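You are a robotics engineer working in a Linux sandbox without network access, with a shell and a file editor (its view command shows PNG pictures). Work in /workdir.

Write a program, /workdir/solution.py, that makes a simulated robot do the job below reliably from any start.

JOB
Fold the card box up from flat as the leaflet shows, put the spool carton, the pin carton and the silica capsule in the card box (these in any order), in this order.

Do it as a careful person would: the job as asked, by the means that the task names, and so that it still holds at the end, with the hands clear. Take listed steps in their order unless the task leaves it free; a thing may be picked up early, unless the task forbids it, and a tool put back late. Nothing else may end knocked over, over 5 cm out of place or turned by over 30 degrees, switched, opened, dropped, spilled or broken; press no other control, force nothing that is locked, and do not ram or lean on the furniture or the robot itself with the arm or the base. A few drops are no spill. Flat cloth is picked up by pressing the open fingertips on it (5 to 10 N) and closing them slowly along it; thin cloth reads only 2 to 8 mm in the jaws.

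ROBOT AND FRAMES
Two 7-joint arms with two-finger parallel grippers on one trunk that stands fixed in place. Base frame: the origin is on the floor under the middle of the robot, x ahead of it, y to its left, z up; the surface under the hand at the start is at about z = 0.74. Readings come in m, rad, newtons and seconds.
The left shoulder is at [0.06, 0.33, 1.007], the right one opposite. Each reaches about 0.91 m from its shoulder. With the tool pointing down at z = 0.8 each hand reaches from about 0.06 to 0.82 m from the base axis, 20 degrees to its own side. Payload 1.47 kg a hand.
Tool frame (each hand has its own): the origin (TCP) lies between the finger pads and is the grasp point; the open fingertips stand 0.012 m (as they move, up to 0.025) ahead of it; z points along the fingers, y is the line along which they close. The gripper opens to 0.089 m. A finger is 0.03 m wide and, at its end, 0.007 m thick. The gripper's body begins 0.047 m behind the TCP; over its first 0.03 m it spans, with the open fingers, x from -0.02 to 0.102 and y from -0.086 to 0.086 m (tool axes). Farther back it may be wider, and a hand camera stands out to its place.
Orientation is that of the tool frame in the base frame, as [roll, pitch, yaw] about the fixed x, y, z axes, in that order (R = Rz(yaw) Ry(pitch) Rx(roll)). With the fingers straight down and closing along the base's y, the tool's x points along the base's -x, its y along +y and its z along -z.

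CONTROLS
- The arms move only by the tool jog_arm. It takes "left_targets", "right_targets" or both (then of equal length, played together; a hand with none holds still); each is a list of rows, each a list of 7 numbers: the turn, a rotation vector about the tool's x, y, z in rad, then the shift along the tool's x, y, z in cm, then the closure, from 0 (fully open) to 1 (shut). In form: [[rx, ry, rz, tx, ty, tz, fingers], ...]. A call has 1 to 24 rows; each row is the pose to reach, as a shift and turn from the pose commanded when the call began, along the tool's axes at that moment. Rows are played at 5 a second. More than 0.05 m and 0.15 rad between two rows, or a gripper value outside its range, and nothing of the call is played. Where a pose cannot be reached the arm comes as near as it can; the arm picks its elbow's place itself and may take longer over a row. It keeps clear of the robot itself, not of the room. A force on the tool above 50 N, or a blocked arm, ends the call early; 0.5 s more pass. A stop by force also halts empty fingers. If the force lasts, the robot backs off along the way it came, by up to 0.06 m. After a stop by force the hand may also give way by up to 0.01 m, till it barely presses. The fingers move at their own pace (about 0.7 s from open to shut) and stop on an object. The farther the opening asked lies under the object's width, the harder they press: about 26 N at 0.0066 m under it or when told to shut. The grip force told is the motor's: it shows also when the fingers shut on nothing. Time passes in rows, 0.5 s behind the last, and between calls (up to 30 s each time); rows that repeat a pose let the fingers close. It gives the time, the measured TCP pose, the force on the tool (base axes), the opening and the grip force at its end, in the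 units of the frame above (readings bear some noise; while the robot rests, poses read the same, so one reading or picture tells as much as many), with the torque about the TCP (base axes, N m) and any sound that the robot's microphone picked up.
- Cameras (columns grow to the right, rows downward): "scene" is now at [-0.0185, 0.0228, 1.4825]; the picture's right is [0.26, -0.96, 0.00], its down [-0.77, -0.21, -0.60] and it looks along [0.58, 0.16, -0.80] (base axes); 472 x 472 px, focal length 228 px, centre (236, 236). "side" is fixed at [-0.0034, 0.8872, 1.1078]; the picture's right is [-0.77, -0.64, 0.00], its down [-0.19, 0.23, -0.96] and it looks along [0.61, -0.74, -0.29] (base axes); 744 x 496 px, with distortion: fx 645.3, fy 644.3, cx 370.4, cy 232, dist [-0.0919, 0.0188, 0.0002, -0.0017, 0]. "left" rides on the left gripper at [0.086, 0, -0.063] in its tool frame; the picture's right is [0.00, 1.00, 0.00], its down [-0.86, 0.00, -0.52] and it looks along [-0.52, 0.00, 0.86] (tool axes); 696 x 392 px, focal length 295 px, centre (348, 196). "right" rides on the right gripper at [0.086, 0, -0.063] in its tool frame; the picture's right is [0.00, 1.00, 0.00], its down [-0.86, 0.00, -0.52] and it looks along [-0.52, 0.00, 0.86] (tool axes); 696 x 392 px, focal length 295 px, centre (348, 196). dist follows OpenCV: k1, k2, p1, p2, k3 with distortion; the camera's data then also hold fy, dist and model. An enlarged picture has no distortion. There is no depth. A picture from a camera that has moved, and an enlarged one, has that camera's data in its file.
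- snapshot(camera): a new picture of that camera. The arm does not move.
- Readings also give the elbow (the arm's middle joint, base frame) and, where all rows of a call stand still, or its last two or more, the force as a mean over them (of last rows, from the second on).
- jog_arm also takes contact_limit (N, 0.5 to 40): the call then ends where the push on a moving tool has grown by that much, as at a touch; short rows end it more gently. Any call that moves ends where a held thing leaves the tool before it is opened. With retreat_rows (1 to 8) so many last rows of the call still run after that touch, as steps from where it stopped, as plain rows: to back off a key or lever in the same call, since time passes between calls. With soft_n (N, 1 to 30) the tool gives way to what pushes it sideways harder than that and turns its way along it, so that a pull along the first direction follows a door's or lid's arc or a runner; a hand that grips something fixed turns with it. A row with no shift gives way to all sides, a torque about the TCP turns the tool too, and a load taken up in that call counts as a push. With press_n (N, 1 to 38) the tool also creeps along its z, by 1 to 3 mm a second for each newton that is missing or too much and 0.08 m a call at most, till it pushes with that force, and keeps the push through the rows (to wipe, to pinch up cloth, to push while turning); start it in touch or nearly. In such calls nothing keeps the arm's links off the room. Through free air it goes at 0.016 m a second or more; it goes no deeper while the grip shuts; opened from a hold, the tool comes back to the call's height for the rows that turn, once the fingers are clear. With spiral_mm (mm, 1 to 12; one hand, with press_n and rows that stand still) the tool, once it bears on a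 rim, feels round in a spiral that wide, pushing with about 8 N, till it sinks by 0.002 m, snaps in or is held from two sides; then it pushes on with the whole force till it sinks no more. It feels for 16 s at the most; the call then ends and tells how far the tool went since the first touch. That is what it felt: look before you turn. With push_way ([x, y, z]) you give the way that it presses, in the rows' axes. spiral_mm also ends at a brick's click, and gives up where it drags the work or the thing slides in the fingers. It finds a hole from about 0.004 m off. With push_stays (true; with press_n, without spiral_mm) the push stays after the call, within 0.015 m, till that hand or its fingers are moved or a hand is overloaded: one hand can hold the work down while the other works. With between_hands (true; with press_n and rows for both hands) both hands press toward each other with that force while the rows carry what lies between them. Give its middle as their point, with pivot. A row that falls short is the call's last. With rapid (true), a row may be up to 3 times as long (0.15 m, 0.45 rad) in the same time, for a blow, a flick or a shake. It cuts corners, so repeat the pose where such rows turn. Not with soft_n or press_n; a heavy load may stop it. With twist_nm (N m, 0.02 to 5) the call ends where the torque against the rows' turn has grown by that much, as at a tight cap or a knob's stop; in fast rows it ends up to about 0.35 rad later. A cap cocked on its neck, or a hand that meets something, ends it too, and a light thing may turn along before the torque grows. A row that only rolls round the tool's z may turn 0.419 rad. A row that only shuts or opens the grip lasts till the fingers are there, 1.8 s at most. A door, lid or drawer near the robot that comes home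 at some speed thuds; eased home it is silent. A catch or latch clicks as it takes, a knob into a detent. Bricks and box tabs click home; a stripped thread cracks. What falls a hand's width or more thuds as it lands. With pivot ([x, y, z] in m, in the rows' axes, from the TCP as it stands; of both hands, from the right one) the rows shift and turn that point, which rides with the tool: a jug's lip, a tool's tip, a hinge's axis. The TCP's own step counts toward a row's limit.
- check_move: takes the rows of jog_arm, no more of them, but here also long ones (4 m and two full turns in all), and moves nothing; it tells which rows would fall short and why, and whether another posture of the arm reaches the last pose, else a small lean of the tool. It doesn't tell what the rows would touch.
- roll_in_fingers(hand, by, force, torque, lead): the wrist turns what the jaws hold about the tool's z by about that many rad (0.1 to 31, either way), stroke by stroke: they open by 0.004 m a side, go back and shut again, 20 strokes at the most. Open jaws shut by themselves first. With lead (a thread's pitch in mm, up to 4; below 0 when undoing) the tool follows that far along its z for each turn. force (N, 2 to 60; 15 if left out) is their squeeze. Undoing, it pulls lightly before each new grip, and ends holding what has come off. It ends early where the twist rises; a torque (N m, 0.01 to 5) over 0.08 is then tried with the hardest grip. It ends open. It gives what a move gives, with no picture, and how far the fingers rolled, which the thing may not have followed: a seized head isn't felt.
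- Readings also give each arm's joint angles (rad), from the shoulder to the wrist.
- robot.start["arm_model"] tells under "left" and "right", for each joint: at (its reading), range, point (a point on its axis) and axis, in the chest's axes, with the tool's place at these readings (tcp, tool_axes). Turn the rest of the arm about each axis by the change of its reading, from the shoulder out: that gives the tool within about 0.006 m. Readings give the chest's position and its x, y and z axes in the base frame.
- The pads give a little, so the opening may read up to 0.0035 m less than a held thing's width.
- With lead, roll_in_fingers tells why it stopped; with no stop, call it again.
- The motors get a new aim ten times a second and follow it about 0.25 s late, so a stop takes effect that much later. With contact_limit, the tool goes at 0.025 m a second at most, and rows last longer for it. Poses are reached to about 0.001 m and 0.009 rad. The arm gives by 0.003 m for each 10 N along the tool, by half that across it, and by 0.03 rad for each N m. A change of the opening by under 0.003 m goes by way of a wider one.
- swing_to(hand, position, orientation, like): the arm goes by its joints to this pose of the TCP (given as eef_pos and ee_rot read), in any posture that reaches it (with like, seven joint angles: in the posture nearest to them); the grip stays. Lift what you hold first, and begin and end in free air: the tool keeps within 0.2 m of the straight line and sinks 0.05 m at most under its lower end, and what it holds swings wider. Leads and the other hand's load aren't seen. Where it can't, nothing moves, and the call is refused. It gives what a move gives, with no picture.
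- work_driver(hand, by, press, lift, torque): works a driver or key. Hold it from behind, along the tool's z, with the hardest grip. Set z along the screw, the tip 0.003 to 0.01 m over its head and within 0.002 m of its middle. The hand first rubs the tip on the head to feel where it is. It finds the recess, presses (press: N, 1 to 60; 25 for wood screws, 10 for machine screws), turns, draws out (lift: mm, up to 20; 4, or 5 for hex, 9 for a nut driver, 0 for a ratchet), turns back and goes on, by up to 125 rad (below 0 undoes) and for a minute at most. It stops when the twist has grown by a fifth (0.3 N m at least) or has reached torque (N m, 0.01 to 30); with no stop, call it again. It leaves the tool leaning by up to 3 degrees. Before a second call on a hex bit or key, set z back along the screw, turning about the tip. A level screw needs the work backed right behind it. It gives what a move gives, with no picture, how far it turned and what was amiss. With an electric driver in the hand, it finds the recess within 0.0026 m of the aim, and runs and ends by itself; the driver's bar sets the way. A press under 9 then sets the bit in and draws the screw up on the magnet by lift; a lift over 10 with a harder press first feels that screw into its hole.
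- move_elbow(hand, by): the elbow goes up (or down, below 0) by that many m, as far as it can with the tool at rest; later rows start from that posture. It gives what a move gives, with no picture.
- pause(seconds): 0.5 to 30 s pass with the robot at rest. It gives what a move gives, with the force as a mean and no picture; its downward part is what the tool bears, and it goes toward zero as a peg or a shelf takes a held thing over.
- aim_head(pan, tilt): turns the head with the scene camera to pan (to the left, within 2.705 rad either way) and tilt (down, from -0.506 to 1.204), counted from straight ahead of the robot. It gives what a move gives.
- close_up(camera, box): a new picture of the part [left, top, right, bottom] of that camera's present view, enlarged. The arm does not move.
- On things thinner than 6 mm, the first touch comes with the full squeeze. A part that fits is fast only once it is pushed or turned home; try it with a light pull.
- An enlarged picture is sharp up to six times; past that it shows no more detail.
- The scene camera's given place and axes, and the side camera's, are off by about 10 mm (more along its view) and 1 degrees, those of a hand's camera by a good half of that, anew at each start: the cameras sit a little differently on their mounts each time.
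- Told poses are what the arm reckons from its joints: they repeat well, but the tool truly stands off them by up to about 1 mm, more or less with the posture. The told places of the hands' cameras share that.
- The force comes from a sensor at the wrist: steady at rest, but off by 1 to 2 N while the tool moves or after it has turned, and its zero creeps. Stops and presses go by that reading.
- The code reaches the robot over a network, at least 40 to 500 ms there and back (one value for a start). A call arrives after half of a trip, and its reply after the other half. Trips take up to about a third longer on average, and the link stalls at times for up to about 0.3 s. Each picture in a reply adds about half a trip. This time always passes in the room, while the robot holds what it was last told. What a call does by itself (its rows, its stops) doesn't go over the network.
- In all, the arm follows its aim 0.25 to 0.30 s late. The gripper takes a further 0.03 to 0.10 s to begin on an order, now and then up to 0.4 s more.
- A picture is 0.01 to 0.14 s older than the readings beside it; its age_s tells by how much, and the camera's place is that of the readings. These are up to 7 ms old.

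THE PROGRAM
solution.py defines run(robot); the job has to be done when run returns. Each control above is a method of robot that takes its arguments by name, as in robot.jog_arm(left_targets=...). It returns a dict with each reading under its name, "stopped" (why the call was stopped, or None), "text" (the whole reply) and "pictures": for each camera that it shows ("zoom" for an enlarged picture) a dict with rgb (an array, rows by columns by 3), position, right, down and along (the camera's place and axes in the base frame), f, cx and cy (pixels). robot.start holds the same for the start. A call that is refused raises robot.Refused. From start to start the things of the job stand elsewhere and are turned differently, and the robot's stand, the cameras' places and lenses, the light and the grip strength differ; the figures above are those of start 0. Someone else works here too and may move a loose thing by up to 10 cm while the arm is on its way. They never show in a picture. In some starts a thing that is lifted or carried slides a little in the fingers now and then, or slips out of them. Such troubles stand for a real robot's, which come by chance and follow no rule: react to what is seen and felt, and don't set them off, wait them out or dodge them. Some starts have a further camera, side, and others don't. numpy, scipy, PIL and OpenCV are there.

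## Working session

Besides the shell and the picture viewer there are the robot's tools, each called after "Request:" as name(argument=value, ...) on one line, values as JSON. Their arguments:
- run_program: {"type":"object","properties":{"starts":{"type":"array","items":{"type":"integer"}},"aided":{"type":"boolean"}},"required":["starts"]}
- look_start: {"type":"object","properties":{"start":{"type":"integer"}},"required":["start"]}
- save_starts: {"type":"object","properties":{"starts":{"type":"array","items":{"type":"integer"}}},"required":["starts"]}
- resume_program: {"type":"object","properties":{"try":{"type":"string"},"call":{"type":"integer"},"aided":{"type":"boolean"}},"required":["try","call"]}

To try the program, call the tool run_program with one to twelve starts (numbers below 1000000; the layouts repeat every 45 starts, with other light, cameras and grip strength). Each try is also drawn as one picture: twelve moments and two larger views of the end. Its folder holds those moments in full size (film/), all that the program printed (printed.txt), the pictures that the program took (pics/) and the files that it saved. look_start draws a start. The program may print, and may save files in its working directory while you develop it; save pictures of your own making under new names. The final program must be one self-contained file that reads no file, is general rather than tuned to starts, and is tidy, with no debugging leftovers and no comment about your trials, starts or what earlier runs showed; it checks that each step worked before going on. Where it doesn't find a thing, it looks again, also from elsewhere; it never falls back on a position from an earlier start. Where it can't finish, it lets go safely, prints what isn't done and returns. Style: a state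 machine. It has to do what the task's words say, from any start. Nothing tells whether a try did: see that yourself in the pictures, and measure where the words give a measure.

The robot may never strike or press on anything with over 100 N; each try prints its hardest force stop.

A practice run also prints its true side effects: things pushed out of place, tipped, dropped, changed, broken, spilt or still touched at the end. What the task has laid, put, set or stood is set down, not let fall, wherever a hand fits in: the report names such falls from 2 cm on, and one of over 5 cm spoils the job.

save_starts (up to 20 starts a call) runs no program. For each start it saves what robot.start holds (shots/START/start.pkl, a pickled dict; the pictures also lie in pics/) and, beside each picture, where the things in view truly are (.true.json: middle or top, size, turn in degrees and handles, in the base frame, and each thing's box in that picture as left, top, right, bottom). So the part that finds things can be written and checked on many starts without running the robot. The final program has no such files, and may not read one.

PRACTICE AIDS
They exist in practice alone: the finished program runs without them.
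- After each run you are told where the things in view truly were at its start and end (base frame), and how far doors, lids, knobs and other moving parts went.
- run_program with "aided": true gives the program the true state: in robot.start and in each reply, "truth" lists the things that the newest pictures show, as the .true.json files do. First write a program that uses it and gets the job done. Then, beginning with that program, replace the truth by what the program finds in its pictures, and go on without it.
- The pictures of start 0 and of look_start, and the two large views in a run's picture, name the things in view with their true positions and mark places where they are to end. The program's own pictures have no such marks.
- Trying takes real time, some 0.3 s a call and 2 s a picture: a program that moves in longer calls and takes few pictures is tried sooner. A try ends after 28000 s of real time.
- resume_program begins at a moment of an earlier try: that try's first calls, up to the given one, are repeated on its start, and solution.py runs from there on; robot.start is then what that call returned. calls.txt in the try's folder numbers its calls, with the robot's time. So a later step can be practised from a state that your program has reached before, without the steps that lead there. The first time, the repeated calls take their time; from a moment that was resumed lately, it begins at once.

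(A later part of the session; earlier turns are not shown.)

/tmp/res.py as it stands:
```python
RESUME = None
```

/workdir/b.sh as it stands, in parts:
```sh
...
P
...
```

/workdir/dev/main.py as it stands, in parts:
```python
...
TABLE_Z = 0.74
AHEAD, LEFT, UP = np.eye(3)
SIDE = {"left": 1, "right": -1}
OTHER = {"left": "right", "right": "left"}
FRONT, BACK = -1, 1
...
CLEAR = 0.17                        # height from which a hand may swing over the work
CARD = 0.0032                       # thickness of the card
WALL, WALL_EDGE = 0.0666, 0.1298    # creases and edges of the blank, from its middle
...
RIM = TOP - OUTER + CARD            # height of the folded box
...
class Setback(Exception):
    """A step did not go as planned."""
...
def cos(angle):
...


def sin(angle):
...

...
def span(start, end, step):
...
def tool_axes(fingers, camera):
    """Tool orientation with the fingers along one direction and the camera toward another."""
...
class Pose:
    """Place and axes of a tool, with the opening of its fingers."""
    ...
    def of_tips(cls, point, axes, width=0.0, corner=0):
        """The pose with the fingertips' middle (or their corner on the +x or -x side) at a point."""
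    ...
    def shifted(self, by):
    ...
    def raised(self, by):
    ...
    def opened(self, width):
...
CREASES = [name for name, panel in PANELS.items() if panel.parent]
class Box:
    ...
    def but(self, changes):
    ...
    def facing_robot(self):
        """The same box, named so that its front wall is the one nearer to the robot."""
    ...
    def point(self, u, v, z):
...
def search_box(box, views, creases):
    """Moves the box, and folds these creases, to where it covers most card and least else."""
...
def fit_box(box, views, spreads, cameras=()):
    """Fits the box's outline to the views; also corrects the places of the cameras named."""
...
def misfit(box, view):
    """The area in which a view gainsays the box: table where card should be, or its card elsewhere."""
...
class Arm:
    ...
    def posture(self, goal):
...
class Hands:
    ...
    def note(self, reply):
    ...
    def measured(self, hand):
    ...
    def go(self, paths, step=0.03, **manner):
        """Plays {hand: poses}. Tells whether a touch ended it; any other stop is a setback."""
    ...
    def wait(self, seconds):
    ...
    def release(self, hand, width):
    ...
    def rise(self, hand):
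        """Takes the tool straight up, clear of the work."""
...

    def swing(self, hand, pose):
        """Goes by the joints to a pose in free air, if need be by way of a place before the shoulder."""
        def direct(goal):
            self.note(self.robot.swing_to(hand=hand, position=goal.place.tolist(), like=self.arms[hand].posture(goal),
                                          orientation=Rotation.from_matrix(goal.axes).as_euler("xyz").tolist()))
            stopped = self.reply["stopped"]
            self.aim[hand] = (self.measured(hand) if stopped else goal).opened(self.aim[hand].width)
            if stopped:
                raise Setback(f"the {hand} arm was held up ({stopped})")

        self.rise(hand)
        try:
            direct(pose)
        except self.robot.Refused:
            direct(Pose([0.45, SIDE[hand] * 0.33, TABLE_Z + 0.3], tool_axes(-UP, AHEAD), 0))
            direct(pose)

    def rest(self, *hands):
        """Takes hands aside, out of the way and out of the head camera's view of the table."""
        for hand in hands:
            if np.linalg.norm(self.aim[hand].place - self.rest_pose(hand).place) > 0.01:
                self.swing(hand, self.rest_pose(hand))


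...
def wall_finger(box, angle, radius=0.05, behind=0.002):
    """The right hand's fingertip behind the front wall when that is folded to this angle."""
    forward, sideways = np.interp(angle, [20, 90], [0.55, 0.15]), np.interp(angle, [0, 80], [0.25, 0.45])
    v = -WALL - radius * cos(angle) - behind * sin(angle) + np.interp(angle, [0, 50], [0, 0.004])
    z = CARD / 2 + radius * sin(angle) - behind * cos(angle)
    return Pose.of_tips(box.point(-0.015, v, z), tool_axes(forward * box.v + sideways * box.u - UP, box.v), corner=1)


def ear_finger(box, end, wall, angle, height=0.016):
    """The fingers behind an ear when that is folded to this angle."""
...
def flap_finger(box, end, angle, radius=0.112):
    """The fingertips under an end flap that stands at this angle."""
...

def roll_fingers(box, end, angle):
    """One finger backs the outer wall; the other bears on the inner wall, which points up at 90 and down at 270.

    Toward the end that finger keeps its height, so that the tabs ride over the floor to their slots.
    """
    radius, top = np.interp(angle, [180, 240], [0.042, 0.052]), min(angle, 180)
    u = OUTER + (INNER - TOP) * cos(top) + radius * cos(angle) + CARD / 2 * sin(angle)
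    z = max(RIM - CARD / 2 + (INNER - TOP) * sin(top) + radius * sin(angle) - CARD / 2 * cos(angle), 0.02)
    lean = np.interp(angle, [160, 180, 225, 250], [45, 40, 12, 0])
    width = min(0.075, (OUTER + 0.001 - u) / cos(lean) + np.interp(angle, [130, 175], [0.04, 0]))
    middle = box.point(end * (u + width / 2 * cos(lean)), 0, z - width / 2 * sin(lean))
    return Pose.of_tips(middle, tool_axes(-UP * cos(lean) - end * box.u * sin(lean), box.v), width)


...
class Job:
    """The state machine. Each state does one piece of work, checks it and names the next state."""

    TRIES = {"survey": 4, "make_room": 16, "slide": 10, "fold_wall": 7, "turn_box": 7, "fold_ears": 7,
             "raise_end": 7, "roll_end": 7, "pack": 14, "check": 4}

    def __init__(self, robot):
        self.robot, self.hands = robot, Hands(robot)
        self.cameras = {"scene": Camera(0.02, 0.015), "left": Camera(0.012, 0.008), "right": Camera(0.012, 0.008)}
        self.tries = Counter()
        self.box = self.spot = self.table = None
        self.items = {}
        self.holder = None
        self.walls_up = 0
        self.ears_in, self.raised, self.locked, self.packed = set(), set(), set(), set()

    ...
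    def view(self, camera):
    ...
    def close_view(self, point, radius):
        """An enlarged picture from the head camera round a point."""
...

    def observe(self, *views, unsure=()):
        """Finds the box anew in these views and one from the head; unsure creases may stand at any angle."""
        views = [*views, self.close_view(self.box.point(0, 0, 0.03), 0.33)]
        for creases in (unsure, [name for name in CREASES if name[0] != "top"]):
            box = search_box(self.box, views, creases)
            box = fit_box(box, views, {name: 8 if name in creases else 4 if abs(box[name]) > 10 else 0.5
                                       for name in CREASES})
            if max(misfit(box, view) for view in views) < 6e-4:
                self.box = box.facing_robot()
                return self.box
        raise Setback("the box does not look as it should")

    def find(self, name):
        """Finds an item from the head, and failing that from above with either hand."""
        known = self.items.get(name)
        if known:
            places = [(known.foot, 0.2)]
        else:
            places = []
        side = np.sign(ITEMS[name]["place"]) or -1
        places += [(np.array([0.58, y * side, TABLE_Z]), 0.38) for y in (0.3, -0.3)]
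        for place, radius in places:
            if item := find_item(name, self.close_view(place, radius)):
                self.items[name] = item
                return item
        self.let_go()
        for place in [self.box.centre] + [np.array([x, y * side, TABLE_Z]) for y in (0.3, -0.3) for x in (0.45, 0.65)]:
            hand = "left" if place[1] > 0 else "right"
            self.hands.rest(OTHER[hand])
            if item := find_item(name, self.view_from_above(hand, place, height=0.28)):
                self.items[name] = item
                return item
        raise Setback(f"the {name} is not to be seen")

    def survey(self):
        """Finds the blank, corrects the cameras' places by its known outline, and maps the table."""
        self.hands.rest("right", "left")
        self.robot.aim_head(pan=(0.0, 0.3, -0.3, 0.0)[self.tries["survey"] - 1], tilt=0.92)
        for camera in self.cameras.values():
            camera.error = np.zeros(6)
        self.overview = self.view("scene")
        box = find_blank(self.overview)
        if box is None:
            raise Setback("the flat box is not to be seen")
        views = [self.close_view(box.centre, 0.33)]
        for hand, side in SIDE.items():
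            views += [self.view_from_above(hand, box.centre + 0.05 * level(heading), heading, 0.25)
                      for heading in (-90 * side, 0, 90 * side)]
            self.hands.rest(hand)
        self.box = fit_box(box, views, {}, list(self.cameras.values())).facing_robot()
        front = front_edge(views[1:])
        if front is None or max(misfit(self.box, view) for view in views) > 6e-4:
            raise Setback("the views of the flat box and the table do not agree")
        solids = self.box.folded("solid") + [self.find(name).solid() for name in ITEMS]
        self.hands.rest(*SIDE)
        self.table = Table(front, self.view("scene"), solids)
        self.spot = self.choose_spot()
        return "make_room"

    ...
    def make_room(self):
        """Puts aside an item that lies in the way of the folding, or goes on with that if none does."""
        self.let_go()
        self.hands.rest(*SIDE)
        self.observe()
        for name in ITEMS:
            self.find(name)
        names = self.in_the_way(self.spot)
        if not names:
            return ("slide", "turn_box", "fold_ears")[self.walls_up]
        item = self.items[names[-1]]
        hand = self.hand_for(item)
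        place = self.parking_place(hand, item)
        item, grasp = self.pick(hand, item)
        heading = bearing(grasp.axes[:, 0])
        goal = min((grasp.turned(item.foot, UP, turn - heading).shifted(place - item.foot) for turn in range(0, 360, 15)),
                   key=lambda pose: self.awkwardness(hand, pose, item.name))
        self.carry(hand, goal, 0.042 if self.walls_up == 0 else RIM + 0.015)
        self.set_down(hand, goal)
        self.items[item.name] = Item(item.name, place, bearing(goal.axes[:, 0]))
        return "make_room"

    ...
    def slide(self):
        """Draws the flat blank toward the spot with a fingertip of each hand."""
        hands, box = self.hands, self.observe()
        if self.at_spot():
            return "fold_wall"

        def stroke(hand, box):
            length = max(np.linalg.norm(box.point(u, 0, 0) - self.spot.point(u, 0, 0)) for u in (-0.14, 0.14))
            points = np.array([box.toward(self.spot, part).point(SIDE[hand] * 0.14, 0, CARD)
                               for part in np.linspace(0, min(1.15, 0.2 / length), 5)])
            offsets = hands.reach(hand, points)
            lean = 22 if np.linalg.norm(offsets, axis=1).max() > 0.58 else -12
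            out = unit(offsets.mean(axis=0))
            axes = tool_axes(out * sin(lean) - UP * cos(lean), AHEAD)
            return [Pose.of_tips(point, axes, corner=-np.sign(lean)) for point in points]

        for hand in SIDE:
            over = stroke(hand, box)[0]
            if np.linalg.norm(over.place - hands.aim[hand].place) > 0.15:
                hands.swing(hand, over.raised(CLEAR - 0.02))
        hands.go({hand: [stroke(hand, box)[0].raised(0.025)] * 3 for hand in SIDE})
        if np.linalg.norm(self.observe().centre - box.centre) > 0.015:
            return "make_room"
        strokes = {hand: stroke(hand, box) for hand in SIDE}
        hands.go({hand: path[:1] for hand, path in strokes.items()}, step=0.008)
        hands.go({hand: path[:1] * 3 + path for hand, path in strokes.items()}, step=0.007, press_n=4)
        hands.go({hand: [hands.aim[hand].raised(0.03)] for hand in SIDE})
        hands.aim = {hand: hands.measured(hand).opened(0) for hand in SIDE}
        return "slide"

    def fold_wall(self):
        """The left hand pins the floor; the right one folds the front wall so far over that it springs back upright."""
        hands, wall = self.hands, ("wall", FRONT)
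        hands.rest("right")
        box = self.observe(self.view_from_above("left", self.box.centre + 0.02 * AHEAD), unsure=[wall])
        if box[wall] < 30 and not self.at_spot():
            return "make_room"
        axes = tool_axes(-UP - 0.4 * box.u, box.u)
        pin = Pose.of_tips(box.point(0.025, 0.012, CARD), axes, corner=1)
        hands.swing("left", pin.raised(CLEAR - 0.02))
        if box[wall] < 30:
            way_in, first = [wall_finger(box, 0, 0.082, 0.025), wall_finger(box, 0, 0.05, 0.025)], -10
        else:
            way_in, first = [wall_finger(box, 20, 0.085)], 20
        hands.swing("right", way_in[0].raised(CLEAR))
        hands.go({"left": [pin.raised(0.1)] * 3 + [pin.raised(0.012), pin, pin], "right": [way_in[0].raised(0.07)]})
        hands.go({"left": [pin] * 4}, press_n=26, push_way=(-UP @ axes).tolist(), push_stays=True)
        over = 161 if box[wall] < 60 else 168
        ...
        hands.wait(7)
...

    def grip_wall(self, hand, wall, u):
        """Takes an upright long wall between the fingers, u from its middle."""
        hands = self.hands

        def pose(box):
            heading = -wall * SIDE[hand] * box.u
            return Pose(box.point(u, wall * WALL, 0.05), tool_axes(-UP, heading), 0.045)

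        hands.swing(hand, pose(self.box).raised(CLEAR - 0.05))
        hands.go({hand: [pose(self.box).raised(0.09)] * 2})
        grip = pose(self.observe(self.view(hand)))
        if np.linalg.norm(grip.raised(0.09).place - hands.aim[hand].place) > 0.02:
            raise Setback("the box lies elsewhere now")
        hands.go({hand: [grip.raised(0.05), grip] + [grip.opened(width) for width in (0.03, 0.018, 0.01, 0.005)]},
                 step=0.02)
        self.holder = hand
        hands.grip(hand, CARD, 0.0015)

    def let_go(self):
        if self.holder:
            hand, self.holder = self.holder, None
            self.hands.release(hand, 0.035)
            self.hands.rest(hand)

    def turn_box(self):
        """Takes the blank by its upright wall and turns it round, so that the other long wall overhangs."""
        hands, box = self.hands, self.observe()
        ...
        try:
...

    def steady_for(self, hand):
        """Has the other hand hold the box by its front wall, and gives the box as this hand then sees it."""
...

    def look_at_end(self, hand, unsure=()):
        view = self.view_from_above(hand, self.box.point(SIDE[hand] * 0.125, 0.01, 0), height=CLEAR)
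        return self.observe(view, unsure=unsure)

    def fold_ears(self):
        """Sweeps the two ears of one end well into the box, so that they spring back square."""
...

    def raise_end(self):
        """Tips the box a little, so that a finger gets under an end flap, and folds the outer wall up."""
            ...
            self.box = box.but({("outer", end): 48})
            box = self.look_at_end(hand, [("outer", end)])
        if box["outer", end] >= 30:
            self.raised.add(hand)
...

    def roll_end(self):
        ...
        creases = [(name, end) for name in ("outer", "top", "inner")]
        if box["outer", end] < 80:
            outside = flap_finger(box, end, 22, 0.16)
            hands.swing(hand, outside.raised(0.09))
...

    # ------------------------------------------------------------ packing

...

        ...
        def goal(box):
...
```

```bash
cd /workdir; cat > dev/ed.py <<'P'
import sys
class Ed:
    def __init__(s,f='/workdir/dev/main.py'): s.f=f; s.s=open(f).read()
    def r(s,a,b,n=1):
        assert s.s.count(a)==n,(s.s.count(a),a); s.s=s.s.replace(a,b); return s
    def between(s,a,b,new):
        assert s.s.count(a)==1,(s.s.count(a),a); i=s.s.index(a); j=s.s.index(b,i+1); s.s=s.s[:i]+new+s.s[j:]; return s
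    def save(s): open(s.f,'w').write(s.s)
P
python3 - <<'P'
import sys; sys.path.insert(0,'dev'); from ed import Ed
e=Ed()
e.between('    def swing(self, hand, pose):','    def rest(self','''    def swing(self, hand, pose, bound_for=None):
        """Goes by the joints to a pose in free air, in the posture that suits where it is bound for next."""
        def direct(goal, like):
            self.note(self.robot.swing_to(hand=hand, position=goal.place.tolist(), like=self.arms[hand].posture(like),
                                          orientation=Rotation.from_matrix(goal.axes).as_euler("xyz").tolist()))
            stopped = self.reply["stopped"]
            self.aim[hand] = (self.measured(hand) if stopped else goal).opened(self.aim[hand].width)
            if stopped:
                raise Setback(f"the {hand} arm was held up ({stopped})")

        self.rise(hand)
        try:
            direct(pose, bound_for or pose)
        except self.robot.Refused:
            between = Pose([0.45, SIDE[hand] * 0.33, TABLE_Z + 0.3], tool_axes(-UP, AHEAD), 0)
            direct(between, between)
            direct(pose, bound_for or pose)

''')
e.r('hands.swing("right", way_in[0].raised(CLEAR))','hands.swing("right", way_in[0].raised(0.13), way_in[0])')
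e.r("np.interp(angle, [0, 80], [0.25, 0.45])","0.45")
e.r('''    forward, sideways = np.interp(angle, [20, 90], [0.55, 0.15]), 0.45
''','''    forward = np.interp(angle, [20, 90], [0.55, 0.15])
''').r("sideways * box.u - UP","0.45 * box.u - UP")
e.between('    def observe(self','    def find(self','''    def observe(self, *views, unsure=(), otherwise=None):
        """Finds the box anew in these views and one from the head.

        Unsure creases may stand at any angle. If that doesn't fit, the search starts from the
        angles in otherwise and takes no crease for granted.
        """
        views = [*views, self.close_view(self.box.point(0, 0, 0.03), 0.33)]
        for changes, creases in (({}, unsure), (otherwise or {}, [name for name in CREASES if name[0] != "top"])):
            box = search_box(self.box.but(changes), views, creases)
            box = fit_box(box, views, {name: 8 if name in creases else 4 if abs(box[name]) > 10 else 0.5
                                       for name in CREASES})
            if max(misfit(box, view) for view in views) < 6e-4:
                self.box = box.facing_robot()
                return self.box
        raise Setback("the box does not look as it should")

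''')
e.between('    def grip_wall(self','    def turn_box(self','''    def grip_wall(self, hand, wall, u):
        """Takes a long wall between the fingers, u from its middle, and holds it just short of upright."""
        hands = self.hands

        def pose(box):
            up_the_wall = UP * cos(2) + wall * box.v * sin(2)
            return Pose(box.point(u, wall * WALL, 0) + 0.05 * up_the_wall,
                        tool_axes(-up_the_wall, SIDE[hand] * box.u), 0.045)

        hands.swing(hand, pose(self.box).raised(CLEAR - 0.05))
        hands.go({hand: [pose(self.box).raised(0.09)] * 2})
        grip = pose(self.observe(self.view(hand)))
        if np.linalg.norm(grip.raised(0.09).place - hands.aim[hand].place) > 0.02:
            raise Setback("the box lies elsewhere now")
        self.holder, self.held_wall = hand, wall
        hands.go({hand: [grip.raised(0.05), grip] + [grip.opened(width) for width in (0.03, 0.018, 0.01, 0.005)]},
                 step=0.02)
        hands.grip(hand, CARD, 0.0015)

    def let_go(self):
        if self.holder:
            hand, self.holder = self.holder, None
            self.hands.release(hand, 0.03)
            self.hands.rise(hand)

''')
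e.r('''        hands, box = self.hands, self.observe()
        wall = max(''','''        self.hands.rest(*SIDE)
        hands, box = self.hands, self.observe()
        wall = max(''')
e.r("        self.holder = None\n        self.walls_up","        self.holder = self.held_wall = None\n        self.walls_up")
e.between('    def steady_for(self','    def look_at_end','''    def steady_for(self, hand, wall=None):
        """Has the other hand hold a long wall, and gives the box as this hand then sees it.

        Unless a wall is named, it is one that sags outward, since that lifts its ears into the inner wall's way.
        """
        if wall is None:
            wall = min((FRONT, BACK), key=lambda wall: self.box["wall", wall] - 3 * (wall == self.held_wall))
        if (self.holder, self.held_wall) != (OTHER[hand], wall):
            self.let_go()
            self.hands.rest(hand)
            self.grip_wall(OTHER[hand], wall, -0.06 * SIDE[hand])
        return self.look_at_end(hand)

''')
e.r('''    def look_at_end(self, hand, unsure=()):''','''    def look_at_end(self, hand, **doubts):''').r("return self.observe(view, unsure=unsure)","return self.observe(view, **doubts)")
e.between('    def fold_ears(self','    def raise_end','''    def fold_ear(self):
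        """Sweeps an ear well into the box, so that it springs back square, while the other hand holds its wall."""
        order = [("right", FRONT), ("right", BACK), ("left", BACK), ("left", FRONT)]
        if self.ears_in == len(order):
            return "raise_end"
        hand, wall = order[self.ears_in]
        hands, end, box = self.hands, SIDE[hand], self.steady_for(hand, wall)
        ear = ("ear", end, wall)
        sweep = [ear_finger(box, end, wall, angle) for angle in span(min(box[ear], 0) - 28, 146, 12)]
        back = [ear_finger(box, end, wall, angle) for angle in span(146, 60, 15)]
        hands.go({hand: [sweep[0].raised(0.075)] * 3 + sweep[:1]})
        if hands.go({hand: sweep}, contact_limit=14):
            hands.go({hand: [hands.aim[hand].shifted(0.01 * end * box.u)]})
            raise Setback("an ear is caught")
        hands.wait(4)
        hands.go({hand: back + [back[-1].raised(0.075)]})
        self.box = box.but({ear: 88})
        if self.look_at_end(hand, unsure=[ear])[ear] >= 76:
            self.ears_in += 1
        return "fold_ear"

''')
e.r('"fold_ears": 7','"fold_ear": 10').r('"turn_box", "fold_ears")','"turn_box", "fold_ear")')
e.r('''        self.walls_up = 0
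        self.ears_in, self.raised, self.locked, self.packed = set(), set(), set(), set()''','''        self.walls_up = self.ears_in = 0
        self.raised, self.locked, self.packed = set(), set(), set()''')
e.r('''            box = self.look_at_end(hand, [("outer", end)])
        if box["outer", end] >= 30''','''            box = self.look_at_end(hand, unsure=[("outer", end)])
        if box["outer", end] >= 30''')
e.between('''        if box["outer", end] < 80:
            outside''','    # ------------------------------------------------------------ packing','''        sprung = dict(zip(creases, (52, 50, 50)))
        if box["outer", end] < 80:
            if box["top", end] + box["inner", end] < 45:
                path = [flap_finger(box, end, 22, 0.16)] + [flap_finger(box, end, angle) for angle in span(22, 100, 8)]
                path += [roll_fingers(box, end, angle) for angle in span(110, 270, 6)]
            else:
                path = [flap_finger(box, end, 15, 0.1)] + [flap_finger(box, end, angle, 0.055) for angle in span(30, 88, 8)]
                path += [straddle(box, end, 0.103, 0.085, 0.04, 75), straddle(box, end, 0.08, 0.088, 0.062, 60)]
                path += [roll_fingers(box, end, angle) for angle in span(175, 270, 6)]
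            hands.swing(hand, path[0].raised(0.11))
            self.box = box.but(sprung)
            hands.go({hand: path}, step=0.015)
            hands.grip(hand, 3 * CARD, 0.003)
            hands.release(hand, 0.0105)
            hands.go({hand: [hands.aim[hand].raised(-0.004)] * 2}, step=0.002)
            hands.release(hand, 0.03)
            self.box = box.but(dict(zip(creases, (90, 82, 98))))
            box = self.look_at_end(hand, otherwise=sprung)
        if box["outer", end] < 80:
            return "roll_end"
        top = Pose.of_tips(box.point(end * 0.0995, 0, RIM + 0.002), tool_axes(-UP, box.v))
        hands.go({hand: [top.raised(0.04)] * 2 + [top.raised(0.008), top]})
        hands.go({hand: [top] * 10}, press_n=24)
        self.box = box.but(dict.fromkeys(creases, 90))
        if self.look_at_end(hand, otherwise=sprung)["outer", end] >= 80:
            self.locked.add(hand)
        return "roll_end"

''')
e.r('''def roll_fingers(box''','''def straddle(box, end, u, z, width, lean):
    """Open fingers over an end wall, leaning outward, with the inner fingertip at (u, z)."""
    middle = box.point(end * (u + width / 2 * cos(lean)), 0, z - width / 2 * sin(lean))
    return Pose.of_tips(middle, tool_axes(-UP * cos(lean) - end * box.u * sin(lean), box.v), width)


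def roll_fingers(box''')
e.r('''[0.04, 0]))
    middle = box.point(end * (u + width / 2 * cos(lean)), 0, z - width / 2 * sin(lean))
    return Pose.of_tips(middle, tool_axes(-UP * cos(lean) - end * box.u * sin(lean), box.v), width)
''','''[0.04, 0]))
    return straddle(box, end, u, z, width, lean)
''')
e.save()
P
./b.sh
```

```text
(no output)
```

Request:
run_program(starts=[31,0], aided=true)

```text
start 31: the program ran to its end; ended at 908 s after 430 calls; force stops 0; side effects: none; picture: runs/022_start31/film.png
truly, at the start (base frame, m): card box middle [0.438, -0.131, 0.741], turned 135.0 degrees; spool carton middle [0.52, 0.276, 0.756], turned -46.0 degrees; card box inside top [0.435, -0.134, 0.743], turned 135.0 degrees; pin carton middle [0.639, -0.349, 0.756], turned 158.0 degrees; silica capsule middle [0.402, -0.393, 0.757], turned -68.0 degrees; card box front wall middle [0.508, -0.061, 0.741], turned to 0.0 degrees (shut 90.0, open 0.0); card box left back ear middle [0.465, -0.295, 0.741], turned to 0.0 degrees (shut 90.0, open 0.0); card box right front ear middle [0.411, 0.033, 0.741], turned to 0.0 degrees (shut 90.0, open 0.0); card box back wall middle [0.369, -0.2, 0.741], turned to 0.0 degrees (shut 90.0, open 0.0); card box left outer wall middle [0.537, -0.23, 0.741], turned to 0.0 degrees (shut 90.0, open 0.0); card box left front ear middle [0.602, -0.158, 0.741], turned to 0.0 degrees (shut 90.0, open 0.0); card box left wall top middle [0.562, -0.254, 0.741], turned to 0.0 degrees (shut 90.0, open 0.0); leaflet middle [0.808, 0.098, 0.873], turned -82.0 degrees; card box left inner wall middle [0.586, -0.279, 0.741], turned to 0.0 degrees (shut 90.0, open 0.0); card box right outer wall middle [0.339, -0.032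, 0.741], turned to 0.0 degrees (shut 90.0, open 0.0); card box right wall top middle [0.314, -0.007, 0.741], turned to 0.0 degrees (shut 90.0, open 0.0)
truly, at the end (base frame, m): card box middle [0.362, 0.041, 0.741], turned -88.0 degrees; spool carton middle [0.361, 0.089, 0.759], turned -88.0 degrees; card box inside top [0.366, 0.041, 0.743], turned -88.0 degrees; pin carton middle [0.363, -0.005, 0.759], turned 92.0 degrees; silica capsule middle [0.361, 0.043, 0.76], turned 27.0 degrees; stop post middle [0.406, 0.645, 0.786], turned -90.0 degrees; round punch middle [0.406, 0.705, 0.767], turned -90.0 degrees; punch holder middle [0.406, 0.705, 0.76], turned -90.0 degrees; top plate middle [0.586, 0.705, 0.751], turned -90.0 degrees; card box left wall top middle [0.358, 0.146, 0.804], turned to 93.4 degrees (shut 90.0, open 0.0); card box left outer wall middle [0.358, 0.149, 0.773], turned to 89.6 degrees (shut 90.0, open 0.0); card box left front ear middle [0.321, 0.144, 0.773], turned to 89.6 degrees (shut 90.0, open 0.0); card box left back ear middle [0.396, 0.147, 0.773], turned to 89.6 degrees (shut 90.0, open 0.0); card box left inner wall middle [0.358, 0.142, 0.773], turned to 85.9 degrees (shut 90.0, open 0.0)
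truly, parts that move: card box front wall turns from 90 (shut) to 0 (open) degrees: 0 at the start, 0 to 155.7 on the way, 87.9 at the end; card box left back ear turns from 90 (shut) to 0 (open) degrees: 0 at the start, -63.8 to 154.3 on the way, 89.6 at the end; card box right front ear turns from 90 (shut) to 0 (open) degrees: 0 at the start, -61.1 to 152 on the way, 89.6 at the end; card box back wall turns from 90 (shut) to 0 (open) degrees: 0 at the start, 0 to 156.6 on the way, 87.3 at the end; card box left outer wall turns from 90 (shut) to 0 (open) degrees: 0 at the start, 0 to 90.4 on the way, 89.6 at the end; card box left front ear turns from 90 (shut) to 0 (open) degrees: 0 at the start, -61.1 to 151.5 on the way, 89.6 at the end; card box left wall top turns from 90 (shut) to 0 (open) degrees: 0 at the start, 0 to 94.1 on the way, 93.4 at the end; card box left inner wall turns from 90 (shut) to 0 (open) degrees: 0 at the start, 0 to 108.7 on the way, 85.9 at the end
fold_ear: the box does not look as it should
fold_ear: the box does not look as it should
fold_ear: the box does not look as it should
roll_end: the right hand shut to 20 mm instead of 10 mm
roll_end: the left hand shut to 19 mm instead of 10 mm
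pack: the silica capsule is no longer under the hand
The box is folded and holds the spool carton, the pin carton and the silica capsule.

start 0: the program ran to its end; ended at 463 s after 265 calls; force stops 1, the hardest at 50 N; side effects: none; picture: runs/022_start0/film.png
truly, at the start (base frame, m): card box middle [0.618, 0.18, 0.741], turned -58.0 degrees; spool carton middle [0.52, 0.528, 0.756], turned 51.0 degrees; card box inside top [0.621, 0.182, 0.743], turned -58.0 degrees; pin carton middle [0.483, -0.183, 0.756], turned 60.0 degrees; silica capsule middle [0.524, 0.003, 0.757], turned -169.0 degrees; card box left inner wall middle [0.506, 0.358, 0.741], turned to 0.0 degrees (shut 90.0, open 0.0); card box left wall top middle [0.525, 0.328, 0.741], turned to 0.0 degrees (shut 90.0, open 0.0); card box right front ear middle [0.607, 0.015, 0.741], turned to 0.0 degrees (shut 90.0, open 0.0); card box left outer wall middle [0.543, 0.299, 0.741], turned to 0.0 degrees (shut 90.0, open 0.0); card box front wall middle [0.534, 0.128, 0.741], turned to 0.0 degrees (shut 90.0, open 0.0); card box left back ear middle [0.628, 0.346, 0.741], turned to 0.0 degrees (shut 90.0, open 0.0); card box left front ear middle [0.464, 0.243, 0.741], turned to 0.0 degrees (shut 90.0, open 0.0); card box right outer wall middle [0.692, 0.062, 0.741], turned to 0.0 degrees (shut 90.0, open 0.0); card box right wall top middle [0.711, 0.032, 0.741], turned to 0.0 degrees (shut 90.0, open 0.0); card box right inner wall middle [0.729, 0.003, 0.741], turned to 0.0 degrees (shut 90.0, open 0.0); card box back wall middle [0.701, 0.233, 0.741], turned to 0.0 degrees (shut 90.0, open 0.0)
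truly, at the end (base frame, m): card box middle [0.472, 0.045, 0.741], turned 91.0 degrees; spool carton middle [0.52, 0.528, 0.756], turned 51.0 degrees; card box inside top [0.468, 0.045, 0.743], turned 91.0 degrees; pin carton middle [0.583, -0.28, 0.756], turned 90.0 degrees; silica capsule middle [0.713, -0.164, 0.757], turned 176.0 degrees; stop post middle [0.506, 0.745, 0.786], turned -90.0 degrees; card box right inner wall middle [0.469, 0.254, 0.742], turned to -0.0 degrees (shut 90.0, open 0.0); punch holder middle [0.506, 0.805, 0.76], turned -90.0 degrees; card box right back ear middle [0.39, 0.176, 0.771], turned to -24.3 degrees (shut 90.0, open 0.0); card box right wall top middle [0.47, 0.22, 0.742], turned to 0.2 degrees (shut 90.0, open 0.0); card box right outer wall middle [0.47, 0.185, 0.742], turned to 0.0 degrees (shut 90.0, open 0.0)
truly, parts that move: card box left inner wall turns from 90 (shut) to 0 (open) degrees: 0 at the start, 0 to 0 on the way, -0 at the end; card box left wall top turns from 90 (shut) to 0 (open) degrees: 0 at the start, 0 to 0.3 on the way, 0.1 at the end; card box right front ear turns from 90 (shut) to 0 (open) degrees: 0 at the start, -45.6 to 0.1 on the way, -22.5 at the end; card box left outer wall turns from 90 (shut) to 0 (open) degrees: 0 at the start, 0 to 0.4 on the way, 0 at the end; card box front wall turns from 90 (shut) to 0 (open) degrees: 0 at the start, 0 to 151.3 on the way, 87.6 at the end; card box left back ear turns from 90 (shut) to 0 (open) degrees: 0 at the start, -48.2 to 150 on the way, 86.8 at the end; card box left front ear turns from 90 (shut) to 0 (open) degrees: 0 at the start, -45.6 to 0 on the way, -22.5 at the end; card box right outer wall turns from 90 (shut) to 0 (open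) degrees: 0 at the start, 0 to 0.3 on the way, 0 at the end
fold_wall: an arm was held up (stopped in row 8 (left hand): the force on the tool passed its limit at 50 N (the readings are from after the stop); the commanded pose is now the measured one)
fold_ear: the box does not look as it should
fold_ear: the box does not look as it should
fold_ear: the box does not look as it should
fold_ear: the box does not look as it should
fold_ear: the box does not look as it should
fold_ear: the box does not look as it should
fold_ear: the box does not look as it should
fold_ear: the box does not look as it should
fold_ear: the box does not look as it should
Gave up at 'fold_ear' (last trouble: the box does not look as it should). Not done: folding the box, putting the spool carton in, putting the pin carton in, putting the silica capsule in.
```

```bash
cd /workdir; for d in runs/022*; do echo == $d; grep -v -E ' obs | item ' $d/log.txt | cut -c1-260 | head -60; done
```

```text
== runs/022_start0
[0] t=0 STATE survey clicks 0
  [23] survey [0.5, 1.2, 1.2, 1.9, 0.0, 0.8, 0.4] (0.617,0.178,32.0) err(-0.5,-1.9,-0.2) 
  table 0.3760000000000002 -0.35999999999999965 spot 0.04544761904761908 scene [ 0.027  -0.0084 -0.0013  0.0111  0.0095 -0.0306] left [ 0.0025  0.0034  0.0042  0.0001 -0.0053 -0.0021] right [-0.005  -0.0043  0.0091  0.0047  0.0011  0.003 ]
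[23] t=34 STATE make_room clicks 0
   ![37] jog_arm ['stopped in row 17 (right hand): touch']
[39] t=62 STATE make_room clicks 0
   ![54] jog_arm ['stopped in row 17 (right hand): touch']
[56] t=87 STATE make_room clicks 0
[61] t=89 STATE slide clicks 0
[70] t=110 STATE slide clicks 0
[76] t=120 STATE slide clicks 0
[82] t=128 STATE slide clicks 0
[88] t=136 STATE slide clicks 0
[94] t=143 STATE slide clicks 0
[100] t=150 STATE slide clicks 0
[101] t=150 STATE fold_wall clicks 0
   ![112] jog_arm ['stops so far: 1, the hardest at 50 N', 'stopped in row 8 (left hand): the force on the tool passed its limit at 50 N (the readings are from after the stop); the commanded pose is now the measured one']
PRINT fold_wall: an arm was held up (stopped in row 8 (left hand): the force on the tool passed its limit at 50 N (the readings are from after the stop); the commanded pose is now the measured one)
   ![113] jog_arm ['stops so far: 1, the hardest at 50 N']
   ![114] swing_to ['stops so far: 1, the hardest at 50 N']
   ![115] jog_arm ['stops so far: 1, the hardest at 50 N']
   ![116] swing_to ['stops so far: 1, the hardest at 50 N']
[116] t=181 STATE fold_wall clicks 0
   ![117] swing_to ['stops so far: 1, the hardest at 50 N']
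[119] t=184 STATE make_room clicks 0
   ![120] swing_to ['stops so far: 1, the hardest at 50 N']
[124] t=188 STATE slide clicks 0
   ![126] swing_to ['stops so far: 1, the hardest at 50 N']
   ![127] swing_to ['stops so far: 1, the hardest at 50 N']
   ![128] jog_arm ['stops so far: 1, the hardest at 50 N']
   ![130] jog_arm ['stops so far: 1, the hardest at 50 N']
   ![131] jog_arm ['stops so far: 1, the hardest at 50 N']
   ![132] jog_arm ['stops so far: 1, the hardest at 50 N']
[132] t=202 STATE slide clicks 0
[133] t=202 STATE fold_wall clicks 0
   ![134] jog_arm ['stops so far: 1, the hardest at 50 N']
   ![135] swing_to ['stops so far: 1, the hardest at 50 N']
   ![136] jog_arm ['stops so far: 1, the hardest at 50 N']
   ![137] swing_to ['stops so far: 1, the hardest at 50 N']
   ![140] swing_to ['stops so far: 1, the hardest at 50 N']
   ![141] swing_to ['stops so far: 1, the hardest at 50 N']
   ![142] jog_arm ['stops so far: 1, the hardest at 50 N']
   ![143] jog_arm ['stops so far: 1, the hardest at 50 N']
   ![144] jog_arm ['stops so far: 1, the hardest at 50 N']
   ![145] pause ['stops so far: 1, the hardest at 50 N']
   ![146] jog_arm ['stops so far: 1, the hardest at 50 N']
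   ![147] jog_arm ['stops so far: 1, the hardest at 50 N']
   ![148] swing_to ['stops so far: 1, the hardest at 50 N']
   ![149] jog_arm ['stops so far: 1, the hardest at 50 N']
   ![150] swing_to ['stops so far: 1, the hardest at 50 N']
[152] t=246 STATE make_room clicks 0
   ![153] swing_to ['stops so far: 1, the hardest at 50 N']
[157] t=250 STATE turn_box clicks 0
   ![159] swing_to ['stops so far: 1, the hardest at 50 N']
   ![160] jog_arm ['stops so far: 1, the hardest at 50 N']
   ![163] jog_arm ['stops so far: 1, the hardest at 50 N']
   ![164] jog_arm ['stops so far: 1, the hardest at 50 N']
   ![165] jog_arm ['stops so far: 1, the hardest at 50 N']
   ![166] jog_arm ['stops so far: 1, the hardest at 50 N']
   ![167] jog_arm ['stops so far: 1, the hardest at 50 N']
== runs/022_start31
[0] t=0 STATE survey clicks 0
  [23] survey [0.0, 0.3, 0.5, 1.1, 1.3, 1.0, 0.7] (0.437,-0.131,45.0) err(-0.9,0.2,-0.2) 
  table 0.27700000000000014 -0.45499999999999974 spot 0.0411733333333334 scene [-0.0094 -0.0057 -0.0068 -0.0142  0.0075  0.0028] left [ 0.0032  0.0058 -0.0042 -0.003  -0.0084 -0.0041] right [-0.0067 -0.0094 -0.0059  0.0033  0.002   0.0125]
[23] t=41 STATE make_room clicks 0
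   ![37] jog_arm ['stopped in row 17 (left hand): touch']
[39] t=72 STATE make_room clicks 0
[44] t=74 STATE slide clicks 0
[53] t=98 STATE slide clicks 0
[59] t=110 STATE slide clicks 0
[65] t=120 STATE slide clicks 0
[71] t=128 STATE slide clicks 0
[77] t=137 STATE slide clicks 0
[78] t=137 STATE fold_wall clicks 0
[97] t=186 STATE make_room clicks 0
[102] t=190 STATE turn_box clicks 0
[113] t=218 STATE turn_box clicks 0
[115] t=220 STATE fold_wall clicks 0
[131] t=264 STATE make_room clicks 0
[136] t=269 STATE fold_ear clicks 0
[153] t=312 STATE fold_ear clicks 0
[173] t=357 STATE fold_ear clicks 0
PRINT fold_ear: the box does not look as it should
[182] t=379 STATE fold_ear clicks 0
PRINT fold_ear: the box does not look as it should
[188] t=393 STATE fold_ear clicks 0
PRINT fold_ear: the box does not look as it should
[194] t=406 STATE fold_ear clicks 0
[211] t=446 STATE fold_ear clicks 0
[231] t=492 STATE fold_ear clicks 0
[231] t=492 STATE raise_end clicks 0
[243] t=516 STATE raise_end clicks 0
[264] t=561 STATE raise_end clicks 0
[264] t=561 STATE roll_end clicks 0
PRINT roll_end: the right hand shut to 20 mm instead of 10 mm
[278] t=600 STATE roll_end clicks 0
   ![293] jog_arm ['heard: click, click']
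[304] t=653 STATE roll_end clicks 2
PRINT roll_end: the left hand shut to 19 mm instead of 10 mm
[327] t=714 STATE roll_end clicks 2
   ![342] jog_arm ['heard: click, click']
[353] t=766 STATE roll_end clicks 4
[353] t=766 STATE pack clicks 4
   ![373] jog_arm ['stopped in row 4 (left hand): touch']
[376] t=812 STATE pack clicks 4
   ![393] jog_arm ['stopped in row 4 (right hand): touch']
[396] t=849 STATE pack clicks 4
PRINT pack: the silica capsule is no longer under the hand
[406] t=864 STATE pack clicks 4
   ![423] jog_arm ['stopped in row 4 (right hand): touch']
[426] t=899 STATE pack clicks 4
[426] t=899 STATE check clicks 4
PRINT The box is folded and holds the spool carton, the pin carton and the silica capsule.
END 430 907.7 real 688
  [430] end (0.361,0.043,1.7) err(-1.3,2.5,-0.3) Wf=90/88 Wb=88/87 Elf=85/90 Elb=89/90 Ol=93/90 Tl=84/93 Il=90/86 Erf=82/90 Erb=94/90 Or=86/90 Tr=84/94 Ir=90/86
```

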